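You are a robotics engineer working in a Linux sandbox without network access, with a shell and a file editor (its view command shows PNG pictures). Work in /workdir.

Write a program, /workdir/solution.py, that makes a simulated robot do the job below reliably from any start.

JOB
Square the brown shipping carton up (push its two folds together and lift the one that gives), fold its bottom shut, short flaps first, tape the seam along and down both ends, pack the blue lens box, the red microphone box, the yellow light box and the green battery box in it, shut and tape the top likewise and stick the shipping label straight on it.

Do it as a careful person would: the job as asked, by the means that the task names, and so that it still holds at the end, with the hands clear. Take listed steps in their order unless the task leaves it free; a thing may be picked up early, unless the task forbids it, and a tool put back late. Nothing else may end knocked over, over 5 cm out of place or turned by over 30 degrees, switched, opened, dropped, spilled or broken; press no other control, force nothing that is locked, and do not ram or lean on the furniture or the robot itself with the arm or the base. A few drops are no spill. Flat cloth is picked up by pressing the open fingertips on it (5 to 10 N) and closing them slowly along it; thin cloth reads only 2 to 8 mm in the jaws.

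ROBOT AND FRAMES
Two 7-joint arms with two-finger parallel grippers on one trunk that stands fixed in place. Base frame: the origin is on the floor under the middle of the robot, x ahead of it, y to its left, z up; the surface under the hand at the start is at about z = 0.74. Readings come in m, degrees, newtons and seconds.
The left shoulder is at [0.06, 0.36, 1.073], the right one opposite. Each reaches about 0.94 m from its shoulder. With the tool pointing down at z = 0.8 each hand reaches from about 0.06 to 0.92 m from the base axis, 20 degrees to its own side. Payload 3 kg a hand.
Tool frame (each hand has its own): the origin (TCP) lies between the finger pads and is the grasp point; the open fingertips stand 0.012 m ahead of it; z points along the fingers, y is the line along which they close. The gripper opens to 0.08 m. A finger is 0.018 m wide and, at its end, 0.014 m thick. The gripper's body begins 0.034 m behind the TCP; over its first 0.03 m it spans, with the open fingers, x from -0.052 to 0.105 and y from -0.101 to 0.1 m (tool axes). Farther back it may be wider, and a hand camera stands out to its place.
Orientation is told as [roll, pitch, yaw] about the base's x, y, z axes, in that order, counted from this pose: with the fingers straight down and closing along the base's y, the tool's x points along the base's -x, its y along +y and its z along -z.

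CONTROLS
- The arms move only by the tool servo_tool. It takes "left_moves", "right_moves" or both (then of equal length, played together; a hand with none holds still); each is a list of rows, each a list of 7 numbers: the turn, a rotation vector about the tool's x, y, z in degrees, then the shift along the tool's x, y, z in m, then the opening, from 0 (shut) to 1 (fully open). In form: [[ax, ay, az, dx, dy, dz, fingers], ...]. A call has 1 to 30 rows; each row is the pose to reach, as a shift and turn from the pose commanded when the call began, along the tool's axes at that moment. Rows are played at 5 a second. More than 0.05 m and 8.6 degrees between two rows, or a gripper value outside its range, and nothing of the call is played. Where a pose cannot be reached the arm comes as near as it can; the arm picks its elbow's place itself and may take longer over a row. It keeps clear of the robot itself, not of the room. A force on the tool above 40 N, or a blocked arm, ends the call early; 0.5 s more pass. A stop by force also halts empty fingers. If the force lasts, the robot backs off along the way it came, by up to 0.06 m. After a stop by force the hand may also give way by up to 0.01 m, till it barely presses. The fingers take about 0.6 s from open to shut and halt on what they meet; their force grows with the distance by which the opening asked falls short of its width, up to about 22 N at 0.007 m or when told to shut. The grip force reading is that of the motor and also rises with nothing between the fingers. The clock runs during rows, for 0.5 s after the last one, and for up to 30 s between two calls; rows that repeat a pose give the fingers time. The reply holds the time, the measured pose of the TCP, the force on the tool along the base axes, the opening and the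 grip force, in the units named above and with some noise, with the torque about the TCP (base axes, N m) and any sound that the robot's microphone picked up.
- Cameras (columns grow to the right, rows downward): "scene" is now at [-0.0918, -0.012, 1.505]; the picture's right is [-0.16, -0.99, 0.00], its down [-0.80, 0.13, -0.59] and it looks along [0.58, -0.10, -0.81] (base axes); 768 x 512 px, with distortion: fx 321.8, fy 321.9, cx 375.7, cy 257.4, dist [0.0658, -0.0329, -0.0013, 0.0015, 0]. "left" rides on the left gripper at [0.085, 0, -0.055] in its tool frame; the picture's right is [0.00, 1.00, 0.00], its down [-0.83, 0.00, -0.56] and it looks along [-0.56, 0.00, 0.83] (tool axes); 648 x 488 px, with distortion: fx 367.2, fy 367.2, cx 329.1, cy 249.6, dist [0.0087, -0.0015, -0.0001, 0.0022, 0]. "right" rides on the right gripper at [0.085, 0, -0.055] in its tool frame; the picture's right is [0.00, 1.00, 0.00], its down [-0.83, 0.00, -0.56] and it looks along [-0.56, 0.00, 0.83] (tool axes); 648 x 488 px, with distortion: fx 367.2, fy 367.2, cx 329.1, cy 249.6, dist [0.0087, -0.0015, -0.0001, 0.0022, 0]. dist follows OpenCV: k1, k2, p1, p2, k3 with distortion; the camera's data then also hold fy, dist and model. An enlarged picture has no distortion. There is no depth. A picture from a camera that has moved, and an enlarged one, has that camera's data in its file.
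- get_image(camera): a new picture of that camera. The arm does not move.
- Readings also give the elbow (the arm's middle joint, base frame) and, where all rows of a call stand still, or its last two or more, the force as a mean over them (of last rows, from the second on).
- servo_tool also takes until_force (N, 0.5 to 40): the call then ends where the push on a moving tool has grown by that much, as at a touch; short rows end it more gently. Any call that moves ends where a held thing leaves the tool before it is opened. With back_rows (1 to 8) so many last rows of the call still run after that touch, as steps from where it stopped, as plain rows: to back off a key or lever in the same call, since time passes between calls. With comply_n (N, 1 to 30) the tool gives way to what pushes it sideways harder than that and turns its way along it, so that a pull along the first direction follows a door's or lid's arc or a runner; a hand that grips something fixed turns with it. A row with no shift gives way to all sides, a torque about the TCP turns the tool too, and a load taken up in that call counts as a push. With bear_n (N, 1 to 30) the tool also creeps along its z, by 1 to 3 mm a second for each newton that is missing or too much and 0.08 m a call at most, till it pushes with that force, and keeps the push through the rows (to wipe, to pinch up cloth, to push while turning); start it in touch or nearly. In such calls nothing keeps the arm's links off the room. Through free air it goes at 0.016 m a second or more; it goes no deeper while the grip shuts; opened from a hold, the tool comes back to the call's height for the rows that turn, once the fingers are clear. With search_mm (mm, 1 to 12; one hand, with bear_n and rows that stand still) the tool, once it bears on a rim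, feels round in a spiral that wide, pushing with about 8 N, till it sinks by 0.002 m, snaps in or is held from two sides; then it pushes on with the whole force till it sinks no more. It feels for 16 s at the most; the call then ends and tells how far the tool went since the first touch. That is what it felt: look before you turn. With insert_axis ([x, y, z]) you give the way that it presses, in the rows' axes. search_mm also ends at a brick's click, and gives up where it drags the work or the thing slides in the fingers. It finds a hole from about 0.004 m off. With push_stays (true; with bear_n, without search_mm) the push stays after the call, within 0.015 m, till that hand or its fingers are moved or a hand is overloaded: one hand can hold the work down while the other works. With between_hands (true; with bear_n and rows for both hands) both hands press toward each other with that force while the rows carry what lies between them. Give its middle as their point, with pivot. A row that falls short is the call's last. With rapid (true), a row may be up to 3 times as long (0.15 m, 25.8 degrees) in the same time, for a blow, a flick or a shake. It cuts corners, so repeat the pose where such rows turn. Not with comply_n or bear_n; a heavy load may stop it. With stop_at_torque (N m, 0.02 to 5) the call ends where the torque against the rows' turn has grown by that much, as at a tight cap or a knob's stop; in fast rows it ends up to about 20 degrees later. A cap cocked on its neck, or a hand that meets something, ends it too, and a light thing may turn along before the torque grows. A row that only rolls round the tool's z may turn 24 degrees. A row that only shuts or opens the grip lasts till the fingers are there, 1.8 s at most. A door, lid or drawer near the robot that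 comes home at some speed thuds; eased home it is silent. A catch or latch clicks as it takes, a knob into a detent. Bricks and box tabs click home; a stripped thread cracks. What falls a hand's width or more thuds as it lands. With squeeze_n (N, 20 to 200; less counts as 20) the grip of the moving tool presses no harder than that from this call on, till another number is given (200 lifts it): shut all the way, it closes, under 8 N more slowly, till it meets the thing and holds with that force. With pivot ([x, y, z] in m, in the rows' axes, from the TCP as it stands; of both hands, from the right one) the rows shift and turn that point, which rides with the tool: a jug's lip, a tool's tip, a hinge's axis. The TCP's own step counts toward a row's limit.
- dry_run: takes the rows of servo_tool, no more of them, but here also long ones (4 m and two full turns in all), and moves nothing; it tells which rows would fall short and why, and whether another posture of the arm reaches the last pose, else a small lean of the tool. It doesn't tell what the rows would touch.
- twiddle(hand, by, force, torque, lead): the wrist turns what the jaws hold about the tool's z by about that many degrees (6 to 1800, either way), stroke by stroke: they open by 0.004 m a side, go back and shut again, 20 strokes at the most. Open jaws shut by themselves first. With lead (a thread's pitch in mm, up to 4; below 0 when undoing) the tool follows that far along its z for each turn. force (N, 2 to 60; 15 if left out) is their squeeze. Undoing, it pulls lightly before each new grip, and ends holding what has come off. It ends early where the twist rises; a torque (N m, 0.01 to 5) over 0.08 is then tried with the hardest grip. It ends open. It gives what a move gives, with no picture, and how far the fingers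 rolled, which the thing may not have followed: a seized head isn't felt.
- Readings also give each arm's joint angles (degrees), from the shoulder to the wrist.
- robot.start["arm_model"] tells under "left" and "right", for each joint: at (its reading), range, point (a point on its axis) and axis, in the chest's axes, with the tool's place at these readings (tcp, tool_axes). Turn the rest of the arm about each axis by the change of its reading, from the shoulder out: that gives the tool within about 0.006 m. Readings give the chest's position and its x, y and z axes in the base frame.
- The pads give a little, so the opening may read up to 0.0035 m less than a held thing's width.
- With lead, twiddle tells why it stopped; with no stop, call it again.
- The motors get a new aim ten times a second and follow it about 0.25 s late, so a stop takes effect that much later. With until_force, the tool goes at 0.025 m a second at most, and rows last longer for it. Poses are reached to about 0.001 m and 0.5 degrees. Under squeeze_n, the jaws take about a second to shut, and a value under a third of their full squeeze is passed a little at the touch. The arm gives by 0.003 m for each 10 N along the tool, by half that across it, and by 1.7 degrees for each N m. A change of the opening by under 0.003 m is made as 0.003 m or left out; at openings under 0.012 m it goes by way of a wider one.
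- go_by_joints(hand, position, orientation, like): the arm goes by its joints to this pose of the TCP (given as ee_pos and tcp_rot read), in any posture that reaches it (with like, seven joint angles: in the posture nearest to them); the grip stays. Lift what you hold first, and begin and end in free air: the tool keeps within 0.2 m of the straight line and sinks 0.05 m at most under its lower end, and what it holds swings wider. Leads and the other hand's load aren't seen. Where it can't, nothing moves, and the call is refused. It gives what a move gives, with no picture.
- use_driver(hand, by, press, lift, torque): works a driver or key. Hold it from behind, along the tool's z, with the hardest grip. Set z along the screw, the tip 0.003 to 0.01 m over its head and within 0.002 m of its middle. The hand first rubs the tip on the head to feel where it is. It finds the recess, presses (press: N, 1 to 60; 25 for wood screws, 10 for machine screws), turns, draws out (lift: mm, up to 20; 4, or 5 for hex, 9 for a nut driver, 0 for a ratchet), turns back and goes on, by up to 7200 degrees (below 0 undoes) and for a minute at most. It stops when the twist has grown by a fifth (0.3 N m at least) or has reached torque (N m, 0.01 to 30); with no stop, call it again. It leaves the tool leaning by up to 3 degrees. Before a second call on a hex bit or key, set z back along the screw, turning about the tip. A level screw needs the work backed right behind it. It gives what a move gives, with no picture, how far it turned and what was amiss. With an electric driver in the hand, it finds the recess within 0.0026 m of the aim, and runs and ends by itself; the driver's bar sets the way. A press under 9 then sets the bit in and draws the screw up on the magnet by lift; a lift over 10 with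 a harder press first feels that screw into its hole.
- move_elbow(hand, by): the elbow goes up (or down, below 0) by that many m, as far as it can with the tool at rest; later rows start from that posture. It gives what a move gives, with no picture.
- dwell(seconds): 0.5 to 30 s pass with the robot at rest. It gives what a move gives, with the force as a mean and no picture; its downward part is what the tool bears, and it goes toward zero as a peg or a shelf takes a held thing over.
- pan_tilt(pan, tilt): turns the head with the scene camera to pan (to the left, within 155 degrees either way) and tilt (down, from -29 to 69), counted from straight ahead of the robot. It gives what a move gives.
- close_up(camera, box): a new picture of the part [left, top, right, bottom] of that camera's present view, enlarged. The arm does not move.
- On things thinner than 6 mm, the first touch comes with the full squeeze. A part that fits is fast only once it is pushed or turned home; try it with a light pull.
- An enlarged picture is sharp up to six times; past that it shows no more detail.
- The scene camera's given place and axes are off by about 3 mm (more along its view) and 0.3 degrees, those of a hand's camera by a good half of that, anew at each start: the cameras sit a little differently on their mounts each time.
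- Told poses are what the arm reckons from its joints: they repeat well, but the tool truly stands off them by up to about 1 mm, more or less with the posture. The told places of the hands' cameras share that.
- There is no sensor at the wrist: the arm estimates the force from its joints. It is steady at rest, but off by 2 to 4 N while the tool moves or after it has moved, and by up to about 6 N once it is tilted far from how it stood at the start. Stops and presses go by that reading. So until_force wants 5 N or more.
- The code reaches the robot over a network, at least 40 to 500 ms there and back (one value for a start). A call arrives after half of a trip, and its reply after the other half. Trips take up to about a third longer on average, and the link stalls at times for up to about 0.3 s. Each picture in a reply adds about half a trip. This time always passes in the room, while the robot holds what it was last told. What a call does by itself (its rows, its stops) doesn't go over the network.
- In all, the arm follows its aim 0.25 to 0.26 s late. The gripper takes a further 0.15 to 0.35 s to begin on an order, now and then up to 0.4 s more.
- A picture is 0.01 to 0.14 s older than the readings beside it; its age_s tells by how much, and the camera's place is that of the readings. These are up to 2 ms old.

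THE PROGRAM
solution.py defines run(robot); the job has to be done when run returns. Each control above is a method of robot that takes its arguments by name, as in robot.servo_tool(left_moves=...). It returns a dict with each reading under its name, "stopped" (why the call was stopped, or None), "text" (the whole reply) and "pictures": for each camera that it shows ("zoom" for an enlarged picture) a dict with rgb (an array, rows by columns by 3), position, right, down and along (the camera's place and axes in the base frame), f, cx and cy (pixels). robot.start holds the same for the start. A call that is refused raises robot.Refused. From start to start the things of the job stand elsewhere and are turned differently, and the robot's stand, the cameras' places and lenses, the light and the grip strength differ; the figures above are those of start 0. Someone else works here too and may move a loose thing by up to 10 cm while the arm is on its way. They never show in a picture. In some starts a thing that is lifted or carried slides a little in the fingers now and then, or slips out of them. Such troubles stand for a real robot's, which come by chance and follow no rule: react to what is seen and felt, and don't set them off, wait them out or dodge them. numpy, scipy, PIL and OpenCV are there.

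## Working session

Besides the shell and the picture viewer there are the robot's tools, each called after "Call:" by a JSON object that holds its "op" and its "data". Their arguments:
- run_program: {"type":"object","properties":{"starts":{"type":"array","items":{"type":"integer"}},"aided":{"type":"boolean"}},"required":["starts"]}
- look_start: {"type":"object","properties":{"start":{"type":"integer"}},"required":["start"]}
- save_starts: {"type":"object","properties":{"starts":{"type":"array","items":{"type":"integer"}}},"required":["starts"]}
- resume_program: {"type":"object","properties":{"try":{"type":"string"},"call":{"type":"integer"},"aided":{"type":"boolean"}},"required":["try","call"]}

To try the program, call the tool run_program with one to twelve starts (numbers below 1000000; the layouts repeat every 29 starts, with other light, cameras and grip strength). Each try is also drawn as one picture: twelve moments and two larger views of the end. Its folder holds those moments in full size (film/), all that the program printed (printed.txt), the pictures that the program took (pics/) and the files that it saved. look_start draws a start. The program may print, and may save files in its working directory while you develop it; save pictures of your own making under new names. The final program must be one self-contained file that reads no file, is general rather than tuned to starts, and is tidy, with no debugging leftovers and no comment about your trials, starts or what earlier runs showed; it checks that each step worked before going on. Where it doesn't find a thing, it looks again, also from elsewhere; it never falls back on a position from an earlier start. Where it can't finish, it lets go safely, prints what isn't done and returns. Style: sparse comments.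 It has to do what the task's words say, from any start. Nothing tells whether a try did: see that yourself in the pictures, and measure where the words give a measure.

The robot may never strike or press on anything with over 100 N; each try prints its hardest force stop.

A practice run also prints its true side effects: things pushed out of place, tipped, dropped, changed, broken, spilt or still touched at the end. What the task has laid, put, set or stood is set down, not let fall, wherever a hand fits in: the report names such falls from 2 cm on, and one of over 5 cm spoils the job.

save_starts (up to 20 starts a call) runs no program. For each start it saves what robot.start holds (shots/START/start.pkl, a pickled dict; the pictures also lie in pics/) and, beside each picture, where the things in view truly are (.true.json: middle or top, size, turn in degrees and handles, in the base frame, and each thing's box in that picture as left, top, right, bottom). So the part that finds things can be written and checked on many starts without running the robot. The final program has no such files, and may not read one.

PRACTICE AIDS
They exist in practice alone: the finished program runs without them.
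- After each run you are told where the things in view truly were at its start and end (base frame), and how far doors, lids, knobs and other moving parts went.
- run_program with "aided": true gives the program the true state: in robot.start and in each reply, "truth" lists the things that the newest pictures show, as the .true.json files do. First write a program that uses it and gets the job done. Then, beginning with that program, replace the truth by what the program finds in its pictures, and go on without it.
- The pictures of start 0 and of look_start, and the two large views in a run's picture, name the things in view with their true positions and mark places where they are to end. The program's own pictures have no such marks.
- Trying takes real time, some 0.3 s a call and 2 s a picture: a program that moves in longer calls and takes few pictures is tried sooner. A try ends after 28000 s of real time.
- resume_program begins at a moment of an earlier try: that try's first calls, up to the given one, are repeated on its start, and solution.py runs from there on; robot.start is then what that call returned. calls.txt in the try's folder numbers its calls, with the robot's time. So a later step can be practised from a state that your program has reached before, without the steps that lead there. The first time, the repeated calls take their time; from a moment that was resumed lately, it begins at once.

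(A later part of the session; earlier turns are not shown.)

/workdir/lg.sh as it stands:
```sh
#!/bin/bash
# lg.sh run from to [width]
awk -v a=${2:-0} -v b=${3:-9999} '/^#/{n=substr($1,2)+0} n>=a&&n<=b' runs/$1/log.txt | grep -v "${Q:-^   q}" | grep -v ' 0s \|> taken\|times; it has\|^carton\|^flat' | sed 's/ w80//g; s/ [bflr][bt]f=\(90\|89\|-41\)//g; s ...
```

```bash
cd /workdir && ls && wc -l src/*.py && cat b.sh && cat tl.sh
```

```text
__pycache__
b.sh
back.json
c1.py
c2.py
cal.py
dev
ds.py
ends.py
fitns.py
g1.py
g2.py
g3.py
g4.py
g5.py
ik1.py
ik2.py
ik3.py
ik_sw.py
ik_tape.py
ik_tape2.py
ik_tape3.py
lab_ik.py
lay.py
leaf.py
leaflets.json
lg.sh
m1.py
mk.sh
ov.py
pe.py
pics
runs
sheet.py
shots
solution.py
src
src_056
src_061
start0
sv.py
swiv.py
t1.py
tl.sh
tools.py
v
va.sh
virt.py
w2.py
w3.py
worst.py
  328 src/a_rig.py
  286 src/b_view.py
  598 src/d_job.py
  122 src/x_dbg.py
 1334 total
#!/bin/bash
# b.sh [extra files]: development build
cd /workdir; cat src/a_rig.py src/b_view.py $(ls src/c_*.py 2>/dev/null) src/d_job.py src/x_dbg.py "$@" > solution.py && python3 -m py_compile solution.py
#!/bin/bash
# tl.sh run : compact tape log
./lg.sh $1 0 999 400 | awk '/stroke|gun_droop/{p=1} /put_back/{p=0} p||/TAPE|FAILED/' | sed 's/^#[0-9]* [0-9]*s stroke:[0-9]*\([0-9][0-9]\) L\[[^]]*\] F\[[^]]*\]\( w..\)\? R\[[^]]*\]/\1/; s/\(w2[0-9]\).*/\1/; s/ w22//; s/   > heard: /</' | grep -v "^#" | awk '{k=$2; if(k!=o||$1~/^</||$1~/TAPE/)printf "%s ", $0; o=k} END{print ""}' | sed 's/   */ /g; s/rip/R/g; s/, //g; s/TAPE \[1. 1.\] TAPE \[1. 1.\]/OK\n/g'
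```

```bash
cd /workdir && cat src/a_rig.py
```

```text
"""Set up, tape, pack, tape and label a shipping carton with two arms."""
import math
from contextlib import contextmanager, suppress
from dataclasses import dataclass, replace
from functools import partial
from itertools import product

import cv2
import numpy as np
from scipy.ndimage import map_coordinates
from scipy.optimize import least_squares
from scipy.spatial.transform import Rotation

UP = np.array([0.0, 0.0, 1.0])
DOWN_POSE = np.diag([-1.0, 1.0, -1.0])
TIP = 0.012
TOUCH = 10
HEAD = np.array([-0.09, 0.0, 1.5])

TABLE = 0.74
LENGTH, WIDTH, WALL, FLAP, CARD = 0.22, 0.16, 0.101, 0.08, 0.004
HIGH_RIM = TABLE + FLAP + WALL + 0.001  # upside down, standing on its top flaps
LOW_RIM = TABLE + WALL + CARD / 2
GUN_HEIGHT, GUN_HANDLE = 0.779, 0.022
GUN_ROLLER = (0.171, -0.0318)  # ahead of and beside the grasp point
LABEL_SIZE, LABEL_HEIGHT, LABEL_END = (0.114, 0.076), 0.825, 0.038
TRAY_FLOOR = 0.744


class Failed(Exception):
    pass


def check(condition, otherwise):
    if not condition:
        raise Failed(otherwise)


def vec(*a):
    return np.array(a, float)


def unit(v):
    return np.asarray(v, float) / np.linalg.norm(v)


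def sin(deg):
    return math.sin(math.radians(deg))


def cos(deg):
    return math.cos(math.radians(deg))


def heading(deg):
    return vec(cos(deg), sin(deg), 0.0)


def wrapped(deg, period=360.0):
    return (deg + period / 2) % period - period / 2


def level(p, z):
    return vec(p[0], p[1], z)


def turn(axis, deg):
    return Rotation.from_rotvec(unit(axis) * math.radians(deg)).as_matrix()


def rotvec(R):
    return np.degrees(Rotation.from_matrix(R).as_rotvec())


def axes(z, y):
    return np.column_stack([np.cross(y, z), y, z])


def leaning(out, tilt, camera=None):
    """A downward hand whose wrist leans toward out; its camera is on that side unless told."""
    camera = out if camera is None else camera
    return turn(np.cross(UP, out), tilt) @ axes(-UP, np.cross(camera, UP))


def raised(poses, dz):
    return {a: (p[0] + dz * UP,) + tuple(p[1:]) for a, p in poses.items()}


@dataclass
class Spot:
    """Where a thing is and which way it is turned."""
    at: np.ndarray
    yaw: float

    @property
    def ahead(self):
        return heading(self.yaw)

    @property
    def left(self):
        return heading(self.yaw + 90)

    def apart(self, other):
        return float(np.linalg.norm((self.at - other.at)[:2]))

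    def toward(self, other, part):
        return replace(self, at=self.at + (other.at - self.at) * part, yaw=self.yaw + (other.yaw - self.yaw) * part)

    def since(self, other):
        """The change from another spot, in millimetres and degrees."""
        return vec(*1000 * (self.at - other.at)[:2], self.yaw - other.yaw)

    def changed(self, by):
        return replace(self, at=self.at + level(by, 0) / 1000, yaw=self.yaw + by[2])


@dataclass
class Box(Spot):
    """The standing carton: the middle of its upper rim, its seam heading away from the robot.

    flaps: how far the left, right, far and near flap are folded inward.
    """
    flaps: tuple = (0.0, 0.0, 0.0, 0.0)
    shear: float = 0.0

    def since(self, other):
        return vec(*super().since(other), self.shear - other.shear)

    def changed(self, by):
        return replace(super().changed(by), shear=self.shear + by[3])


@dataclass
class Lying(Spot):
    """A small box: the middle of its underside, and its length, width and height as it lies."""
    size: tuple = ()


@dataclass
class Item:
    """One of the goods, where its underside is let go in the carton, and how the hand leans and tips there."""
    name: str
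    colour: str
    size: tuple
    by_ends: bool
    place: tuple
    lean: float
    tip: float = 0.0

    def grip(self, spot):
        return spot.size[0 if self.by_ends else 1]


# The hand fits only along the carton's middle, so the first box is tipped toward one end
# and the last two are laid on the second.
ITEMS = (Item("blue lens box", "blue", (0.058, 0.058, 0.044), False, (-0.040, 0.012, 0.017), 25, 35),
         Item("red microphone box", "red", (0.100, 0.044, 0.032), False, (0.004, -0.004, 0.010), 22),
         Item("yellow light box", "yellow", (0.085, 0.052, 0.030), False, (0.002, 0.028, 0.042), 25),
         Item("green battery box", "green", (0.066, 0.044, 0.028), True, (0.000, -0.041, 0.042), -5))


class Arm:
    """An arm's readings (at, rot, force, width) and its commanded pose (p, R, g)."""

    def __init__(self, name, side, start):
        self.name, self.side = name, side
        self.model = {key: np.array(value, float) for key, value in start["arm_model"][name].items()}
        self.chest, self.chest_axes = np.array(start["chest position"]), np.array(start["chest axes"]).T

    def read(self, reply):
        self.at = np.array(reply[self.name + "_ee_pos"], float)
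        self.rot = Rotation.from_euler("xyz", reply[self.name + "_tcp_rot"], degrees=True).as_matrix() @ DOWN_POSE
        self.force = np.array(reply[self.name + "_wrist_force"], float)
        self.width = float(reply[self.name + "_gripper_width"])
        self.joints = np.array(reply[self.name + "_joint angles"], float)

    def sync(self):
        self.p, self.R = self.at.copy(), self.rot.copy()

    def forward(self, joints):
        """The tool's place and axes at these joint angles, and its Jacobian."""
        R, t, points, spins = self.chest_axes, self.chest, [], []
        for point, axis, change in zip(self.model["point"], self.model["axis"], joints - self.model["at"]):
            points.append(R @ point + t)
            spins.append(R @ unit(axis))
            R = R @ turn(axis, change)
            t = points[-1] - R @ point
        at = R @ self.model["tcp"] + t
        return at, R @ self.model["tool_axes"].T, np.hstack([np.cross(spins, at - np.array(points)), spins]).T

    def posture(self, twist):
        """Joint angles for the commanded pose with the upper arm twisted so far and the wrist bent, or None."""
        now, free = self.joints, [0, 1, 3, 4, 5, 6]
        for roll in (now[4], 90, -90):
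            q = vec(wrapped(now[0] + now[2] - twist), now[1] * cos(now[2] - twist), twist, now[3], roll, max(30, now[5]), now[6] + now[4] - roll)
            for _ in range(50):
                q = np.clip(q, *(self.model["range"] + (2, -2)).T)
                at, rot, J = self.forward(q)
                error, J = np.concatenate([self.p - at, np.radians(rotvec(self.R @ rot.T))]), J[:, free]
                if np.linalg.norm(error) < 5e-4 and q[5] > 0:
                    return q
                step = J.T @ np.linalg.solve(J @ J.T + 1e-5 * np.eye(6), error)
                q[free] += np.degrees(step) * 0.3 / max(0.3, np.abs(step).max())
        return None


class Rig:
    """Both arms, moved through waypoints in the base frame."""

    def __init__(self, robot):
        self.robot = robot
        self.left, self.right = self.arms = Arm("left", 1, robot.start), Arm("right", -1, robot.start)
        self.heard = []
        self.mounts = {}
        self.take(robot.start)
        for arm in self.arms:
            arm.sync()
            arm.g = min(1.0, arm.width / 0.08)

    def take(self, reply):
        if "left_ee_pos" in reply:
            for arm in self.arms:
                arm.read(reply)
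        return reply

    def move(self, paths, speed=0.2, spin=40.0, hold=0, slack=0.006, may_stop=False, **options):
        """Play waypoints (place, axes, opening; None keeps) for one or both arms."""
        now = {arm: (arm.p, arm.R, arm.g) for arm in paths}
        rows = []
        for i in range(max(map(len, paths.values()))):
            goal, steps = {}, 1
            for arm, path in paths.items():
                point = (tuple(path[i] if i < len(path) else ()) + (None,) * 3)[:3]
                p, R, _ = goal[arm] = tuple(old if new is None else new for new, old in zip(point, now[arm]))
                seconds = max(np.linalg.norm(p - now[arm][0]) / speed, np.linalg.norm(rotvec(R @ now[arm][1].T)) / spin)
                steps = max(steps, math.ceil(5 * seconds - 1e-6))
            rows += [{arm: self.between(now[arm], goal[arm], k / steps) for arm in paths} for k in range(1, steps + 1)]
            now = goal
        rows += [now] * hold
        size = math.ceil(len(rows) / math.ceil(len(rows) / 30))
        for first in range(0, len(rows), size):
            why = self.play(rows[first:first + size], slack, options)
            if why and not may_stop:
                raise Failed(why)
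            if why:
                return why
        return None

    @staticmethod
    def between(a, b, part):
        spin = Rotation.from_matrix(b[1] @ a[1].T).as_rotvec()
        return a[0] + (b[0] - a[0]) * part, Rotation.from_rotvec(spin * part).as_matrix() @ a[1], b[2]

    def play(self, rows, slack, options):
        moves = {}
        for arm in rows[0]:
            moves[arm.name + "_moves"] = [[round(float(v), 5) for v in (*rotvec(arm.R.T @ R), *(arm.R.T @ (p - arm.p)), g)]
                                          for p, R, g in (row[arm] for row in rows)]
        try:
            reply = self.take(self.robot.servo_tool(**moves, **options))
        except self.robot.Refused as why:
            raise Failed(why) from why
        self.heard += [line for line in reply["text"].split("\n") if line.startswith("heard")]
        why = reply["stopped"]
        for arm, pose in rows[-1].items():
            arm.p, arm.R, arm.g = pose
            if reply["stopped"] or arm.name + " hand out of reach" in reply["text"]:
                arm.sync()
                if np.linalg.norm(arm.p - pose[0]) > slack:
                    why = why or "the %s hand could not reach its goal" % arm.name
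        return why

    def both(self, *poses, **options):
        return self.move({arm: [pose[arm] for pose in poses] for arm in poses[0]}, **options)

    def go(self, arm, *path, **options):
        return self.move({arm: list(path)}, **options)

    def grip(self, arm, opening):
        self.go(arm, (None, None, min(1.0, opening / 0.08)), hold=4)

    def ready(self, *poses, twist=0.0, **options):
        """Go through free air, then bring each elbow up (twist 0) or outward for the work that follows."""
        self.both(*poses, hold=1, slack=0.05, **options)
        for arm, pose in poses[-1].items():
            short = np.linalg.norm(pose[0] - arm.at) > 0.003
            if short or abs(arm.joints[2] - twist) > 15 or arm.joints[5] < 0:
                arm.p, arm.R = pose[:2]
                like = arm.posture(twist)
                angles = Rotation.from_matrix(arm.R @ DOWN_POSE).as_euler("xyz", degrees=True)
                with suppress(self.robot.Refused):
                    if like is not None:
                        self.take(self.robot.go_by_joints(hand=arm.name, position=arm.p.tolist(), orientation=angles.tolist(), like=like.tolist()))
                if np.linalg.norm(arm.p - arm.at) > 0.003:
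                    arm.sync()

    def bear(self, poses, force):
        """Come down on something, and on until the hands press with about that force."""
        free = {arm: arm.force[2] for arm in poses}
        self.both(raised(poses, 0.01), speed=0.06)
        self.both(poses, speed=0.015, hold=1)
        for last in (False, False, False, False, True):
            missing = {arm: force - arm.force[2] + free[arm] for arm in poses}
            if last or max(map(abs, missing.values())) < 3:
                break
            self.both({arm: (arm.p - np.clip(0.0004 * lack, -0.004, 0.003) * UP,) for arm, lack in missing.items()}, speed=0.015, hold=1)
        check(max(missing.values()) < 0.6 * force, "there is nothing under the hand")

    def hears(self, sound):
        return any(sound in line for line in self.heard)

    def picture(self, camera):
        view = View(self.take(self.robot.get_image(camera=camera))["pictures"][camera])
        view.at += view.R @ self.mounts.get(camera, np.zeros(3))
        return view

    def calibrate(self):
        self.mounts = {}
        self.mounts = {arm.name: mount_error(self.picture(arm.name)) for arm in self.arms}

    def head_view(self, point, radius):
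        """Turn the head to a point and take a close-up of what lies round it."""
        x, y, z = point - HEAD
        self.take(self.robot.pan_tilt(pan=math.degrees(math.atan2(y, x)), tilt=min(69.0, math.degrees(math.atan2(-z, math.hypot(x, y))))))
        frame = [int(round(v)) for v in self.picture("scene").frame(point, radius)]
        return View(self.take(self.robot.close_up(camera="scene", box=frame))["pictures"]["zoom"])
```

```bash
cd /workdir && cat src/b_view.py
```

```text
# Hue, its tolerance (degrees) and strength, in the plane of log(red/green) and log(green/blue).
COLOURS = {"card": (56, 18, 0.35), "red": (3, 22, 0.7), "yellow": (80, 11, 0.85), "green": (146, 35, 0.7), "blue": (238, 30, 0.62)}
# Where the dark pad of an open finger meets its light shell, in the axes of the hand's camera.
PAD_RIM = np.array([[0.0495, 0.0268, 0.0967], [0.0496, 0.0351, 0.0846], [0.0490, 0.0497, 0.0951]])


class View:
    """A picture with its camera."""

    def __init__(self, picture):
        self.rgb = np.ascontiguousarray(picture["rgb"][..., :3])
        self.size = vec(*self.rgb.shape[1::-1])
        self.at = np.array(picture["position"], float)
        u, _, vt = np.linalg.svd(np.column_stack([picture["right"], picture["down"], picture["along"]]))
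        self.R = u @ vt
        self.f = vec(picture["f"], picture.get("fy") or picture["f"])
        self.centre = vec(picture["cx"], picture["cy"])
        self.dist = np.zeros(5) if picture.get("dist") is None else np.array(picture["dist"], float)
        logs = np.log(cv2.GaussianBlur(self.rgb.astype(np.float32), (0, 0), 0.7) + 6)
        ratios = logs[..., :2] - logs[..., 1:]
        grey = (np.abs(ratios).max(-1) < 0.2) & (logs[..., 1] >= np.median(logs[..., 1]))
        if not grey.any():
            grey = ~grey
        ratios = self.ratios = ratios - np.median(ratios[grey], 0)
        self.hue = np.degrees(np.arctan2(ratios[..., 1], ratios[..., 0]))
        self.chroma = np.linalg.norm(ratios, axis=-1)
        self.bright = np.exp(logs[..., 1] - np.median(logs[..., 1][grey]))

    def pixels(self, points):
        c = (np.asarray(points, float) - self.at) @ self.R
        depth = np.maximum(c[..., 2], 1e-6)
        x, y = np.clip(c[..., 0] / depth, -1.6, 1.6), np.clip(c[..., 1] / depth, -1.6, 1.6)
        k1, k2, p1, p2, k3 = self.dist
        r2 = x * x + y * y
        k = 1 + r2 * (k1 + r2 * (k2 + r2 * k3))
        u = x * k + 2 * p1 * x * y + p2 * (r2 + 2 * x * x)
        v = y * k + p1 * (r2 + 2 * y * y) + 2 * p2 * x * y
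        return np.stack([u, v], -1) * self.f + self.centre

    def scale(self, point):
        """Pixels per metre at a point."""
        return self.f[1] / max(0.05, (point - self.at) @ self.R[:, 2])

    def frame(self, point, radius):
        """The part of the picture round a point, for a close-up."""
        half = self.size * min(0.5, radius * self.scale(point) / self.size[1])
        middle = np.clip(self.pixels(point), half, self.size - half)
        return [*(middle - half), *(middle + half)]

    def tint(self, colour):
        """How far each pixel has a colour, from 0 to 1."""
        if colour == "white":
            return np.clip((self.bright - 0.55) / 0.25, 0, 1) * np.clip((0.24 - self.chroma) / 0.12, 0, 1)
        hue, tolerance, strength = COLOURS[colour]
        return np.clip(2 * self.chroma / strength - 0.5, 0, 1) * (np.abs(wrapped(self.hue - hue)) < tolerance)

    def patch(self, image, points):
        pixels = self.pixels(points)
        return sample(image, pixels) * ((pixels > 0) & (pixels < self.size - 1)).all(-1)

    def silhouette(self, parts):
        body = np.zeros(self.hue.shape, np.float32)
        for part in parts:
            cv2.fillConvexPoly(body, cv2.convexHull(np.round(self.pixels(part) * 16).astype(np.int32)), 1, shift=4)
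        return body

    def outline(self, parts, step):
        """Points on the outline of a union of convex parts, as weights on their corners, and its outward normals."""
        corners = self.pixels(np.vstack(parts))
        weights, normals, first, each = [], [], 0, np.eye(len(corners))
        for part in parts:
            hull = first + cv2.convexHull(corners[first:first + len(part)].astype(np.float32), returnPoints=False)[:, 0]
            first += len(part)
            for i, j in zip(hull, np.roll(hull, -1)):
                edge = corners[j] - corners[i]
                count = round(np.linalg.norm(edge) / step)
                for t in (np.arange(count) + 0.5) / max(1, count):
                    weights.append(each[i] * (1 - t) + each[j] * t)
                    normals.append(unit(vec(edge[1], -edge[0])))
        weights, normals = np.reshape(weights, (-1, len(corners))), np.reshape(normals, (-1, 2))
        points = self.pixels(weights @ np.vstack(parts))
        keep = ((points > 4) & (points < self.size - 5)).all(1)
        keep &= sample(self.silhouette(parts), points + 2.5 * normals) < 0.3
        return weights[keep], normals[keep]


def sample(image, pixels):
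    return map_coordinates(image, [pixels[..., 1], pixels[..., 0]], order=1, mode="nearest")


def mount_error(view):
    """How far a hand's camera stands off its told place, along its own axes, judged by where it sees the open fingers."""
    rim = np.vstack([np.linspace(a, b, 12)[1:-1] for a, b in zip(PAD_RIM, PAD_RIM[1:])])
    rim = np.vstack([rim, rim * (-1, 1, 1)])
    outward, shade, error = np.sign(rim) * (1, 0, 0), np.log(view.bright), np.zeros(3)
    for step in (0.0015, 0.0005, 0.0002):
        options = error + step * np.array(list(product(range(-4, 5), range(-4, 5), range(-8, 9))))
        shell, pad = (sample(shade, view.pixels(view.at + (rim + side * max(step, 0.0003) * outward - options[:, None]) @ view.R.T)) for side in (1, -1))
        error = options[np.argmax(np.minimum(shell - pad, 1.2).sum(1))]
    return error


def grid(spot, ahead, left, up=(0.0,)):
    """All points at these distances from a spot."""
    a, b, c = (v[..., None] for v in np.meshgrid(ahead, left, up, indexing="ij"))
    return spot.at + a * spot.ahead + b * spot.left + c * UP


def block(spot, ahead, left, up):
    return grid(spot, ahead, left, up).reshape(-1, 3)


def disc(centre, radius, up):
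    return np.array([centre + radius * heading(a) + z * UP for a in range(0, 360, 15) for z in up])


def both_ways(length):
    return -length / 2, length / 2


def flat_shape(spot):
    end, width = (LENGTH + WIDTH) / 2 - CARD, both_ways(WALL + 2 * FLAP)
    return [block(spot, both_ways(WALL), both_ways(LENGTH + WIDTH), (0, 0.01)), block(spot, width, (-end, end), (0, 0.006)),
            block(spot, width, (-end, LENGTH - 2 * CARD - end), (0.01, 0.014))]


def gun_shape(spot):
    return [block(spot, (-0.123, 0.012), both_ways(GUN_HANDLE), (-0.013, 0.013)),
            disc(spot.at + 0.0663 * spot.ahead + 0.027 * spot.left, 0.036, (0.024, 0.026))]


def label_shape(spot):
    return [block(spot, *map(both_ways, LABEL_SIZE), (0.0,))]


def item_shape(spot):
    return [block(spot, *map(both_ways, spot.size[:2]), (0, spot.size[2]))]


def carton_shape(box):
    ahead, across = box.ahead, heading(box.yaw + 90 + box.shear)
    parts = [np.array([level(box.at + x * ahead + y * across, z) for x in both_ways(LENGTH + CARD)
                       for y in both_ways(WIDTH + CARD) for z in (TABLE, box.at[2] - CARD / 2)])]
    sides = (across, ahead, WIDTH, LENGTH - 2 * CARD, 0), (ahead, across, LENGTH, WIDTH - 2.5 * CARD, CARD)
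    for (out, along, span, width, drop), angles in zip(sides, (box.flaps[:2], box.flaps[2:])):
        for sign, angle in zip((1, -1), angles):
            crease = box.at + sign * out * (span + CARD) / 2 - drop * UP
            rise, face = UP * cos(angle) - sign * out * sin(angle), sign * out * cos(angle) + UP * sin(angle)
            parts.append(np.array([crease + r * rise + w * along + t * face for r in (0, FLAP) for w in both_ways(width) for t in both_ways(CARD)]))
    return parts


def with_flaps(views, box):
    """The carton with each flap at the angle that best fills the card's colour in the pictures."""
    gains = [2 * view.tint("card") - 1 for view in views]
    for i in range(4):
        options = [replace(box, flaps=(*box.flaps[:i], angle, *box.flaps[i + 1:])) for angle in (box.flaps[i], *range(-60, 91, 6))]
        cover = [sum((gain * view.silhouette(carton_shape(option))).sum() for view, gain in zip(views, gains))
                 - 200 * (option.flaps[i] != box.flaps[i]) for option in options]
        box = options[np.argmax(cover)]
    return box


@dataclass
class Model:
    """A thing's colour and convex parts; print narrower than gaps is taken for its colour."""
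    name: str
    colour: str
    shape: object
    area: float
    gaps: float = 0.0
    period: float = 180.0

    def tint(self, view, point):
        size = 2 * round(self.gaps * view.scale(point) / 2) + 1
        return cv2.morphologyEx(view.tint(self.colour).astype(np.float32), cv2.MORPH_CLOSE, np.ones((size, size), np.uint8))

    def edges(self, view, tint, spot, reach):
        """For points on the model's outline, where the colour ends, within reach pixels."""
        parts = self.shape(spot)
        weights, normals = view.outline(parts, max(3.0, 0.025 * math.sqrt(self.area) * view.scale(spot.at)))
        points = view.pixels(weights @ np.vstack(parts))
        offsets, half = np.linspace(-1.5 * reach, 1.5 * reach, 61), 10
        total = np.cumsum(sample(tint, points[:, None] + offsets[:, None] * normals[:, None]), 1)
        drop = (2 * total[:, half:-half] - total[:, :-2 * half] - total[:, 2 * half:]) / half
        offsets = offsets[half:-half] + reach / 40
        best = np.argmax(drop - 0.1 * np.abs(offsets) / reach, 1)
        found = (drop[np.arange(len(best)), best] > 0.45) & (np.abs(offsets[best]) < 0.95 * reach)
        return weights[found], normals[found], (points + offsets[best, None] * normals)[found], len(found)

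    def fit(self, views, guess):
        """The pose that lays the model's outline on the colour's edges, and the share of the outline that lies there."""
        tints, spot = [self.tint(view, guess.at) for view in views], guess
        size = math.sqrt(self.area) * views[0].scale(guess.at)
        close = 1.5 + 0.01 * size
        for reach in np.geomspace(max(8.0, size / 4), 1.5 * close, 6):
            edges = [self.edges(view, tint, spot, reach) for view, tint in zip(views, tints)]
            if sum(len(e[0]) for e in edges) < 12:
                return guess, 0.0

            def misses(change):
                corners = np.vstack(self.shape(guess.changed(change)))
                gaps = [((view.pixels(w @ corners) - p) * n).sum(1) for view, (w, n, p, _) in zip(views, edges)]
                return np.concatenate(gaps + [0.01 * reach * change])

            change = least_squares(misses, spot.since(guess), loss="cauchy", f_scale=reach / 4, max_nfev=8).x
            spot = guess.changed(change)
        return spot, (np.abs(misses(change)[:-len(change)]) < close).sum() / sum(e[3] for e in edges)

    def blobs(self, view, guess, radius):
        """Patches of the colour round a guess that have about the thing's size, the nearest first."""
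        cell, span = 0.003, np.arange(-radius, radius, 0.003)
        points = grid(guess, span, span)[:, :, 0]
        mask = view.patch(self.tint(view, guess.at), points) > 0.5
        _, _, stats, middles = cv2.connectedComponentsWithStats(mask.astype(np.uint8))
        spots = [replace(guess, at=points[round(row), round(column)]) for size, (column, row) in zip(stats[1:, 4], middles[1:])
                 if 0.4 < size * cell ** 2 / self.area < 4]
        return sorted(spots, key=guess.apart)

    def find(self, views, guess, radius=0.2):
        """The thing at or round a guess, or None."""
        best = self.fit(views, guess)
        if best[1] < 0.8:
            for start, angle in product(self.blobs(views[0], guess, radius + math.sqrt(self.area))[:4], (0, 30, -30, 60, -60, 90)):
                best = max(best, self.fit(views, replace(start, yaw=start.yaw + angle)), key=lambda fit: fit[1] - fit[0].apart(guess) / 4)
                if best[1] >= 0.8:
                    break
        self.score = best[1]
        return replace(best[0], yaw=wrapped(best[0].yaw, self.period)) if best[1] >= 0.55 else None


class CartonModel(Model):
    def fit(self, views, guess):
        return super().fit(views, with_flaps(views, super().fit(views, guess)[0]))


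class ItemModel(Model):
    def fit(self, views, guess):
        """As it lay before, or else rolled onto its side."""
        length, width, height = guess.size
        same = super().fit(views, guess)
        rolled = super().fit(views, replace(guess, size=(length, height, width))) if same[1] < 0.85 else same
        return rolled if rolled[1] > max(0.75, same[1] + 0.15) else same

    def find(self, views, guess, radius=0.2):
        spot = super().find(views, guess, radius)
        return replace(spot, yaw=wrapped(spot.yaw, 90)) if spot and spot.size[0] == spot.size[1] else spot


def item_model(item):
    return ItemModel(item.name, item.colour, item_shape, item.size[0] * item.size[1], 0.016)


FLAT = Model("flat carton", "card", flat_shape, 0.1)
CARTON = CartonModel("carton", "card", carton_shape, 0.06)
GUN = Model("tape gun", "red", gun_shape, 0.005, period=360)
LABEL = Model("label", "white", label_shape, 0.0087, 0.012)


def backstop(view, bench):
    """How far ahead the bench is free: the foot of the leaflet lies just under its lowest drawing."""
    ahead = np.arange(0.13, 0.36, 0.003)
    brown = (view.patch(view.tint("card") * (view.chroma > 0.29), grid(bench, ahead, np.arange(-0.2, 0.2, 0.003))[:, :, 0]) > 0.5).sum(1) > 2
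    brown[:np.argmin(brown)] = False
    return ahead[np.argmax(brown)] - 0.025 if brown.any() else 0.3


def tape_cover(view, box, end):
    """How much of half the seam, and of the wall under its end, differs in colour from the card beside it."""
    def cover(ahead, up):
        seam, beside = (np.median([view.patch(view.ratios[..., i], grid(box, end * ahead, left, up)) for i in (0, 1)], 2)
                        for left in ((-0.014, -0.007, 0.007, 0.014), (-0.05, -0.04, 0.04, 0.05)))
        return (np.linalg.norm(seam - beside, axis=0) > 0.04).mean()

    return cover(np.arange(0, LENGTH / 2 - 0.005, 0.004), (0.002,)), cover(vec((LENGTH + CARD) / 2), -np.arange(0.012, 0.05, 0.004))


def is_packed(views, box, item):
    points = grid(box, np.arange(-0.1, 0.1, 0.003), np.arange(-0.07, 0.07, 0.003), (TABLE + item.place[2] + item.size[2] - box.at[2],))
    return max(view.patch(view.tint(item.colour), points).sum() for view in views) * 0.003 ** 2 > 0.2 * item.size[0] * item.size[1]


def handle_widths(view):
    """How wide the held tape gun's handle looks, near the camera and near the fingers."""
    middle = round(view.centre[0])
    return np.median((view.tint("red")[:320, middle - 130:middle + 130] > 0.5).sum(1).reshape(2, -1), 1)
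```

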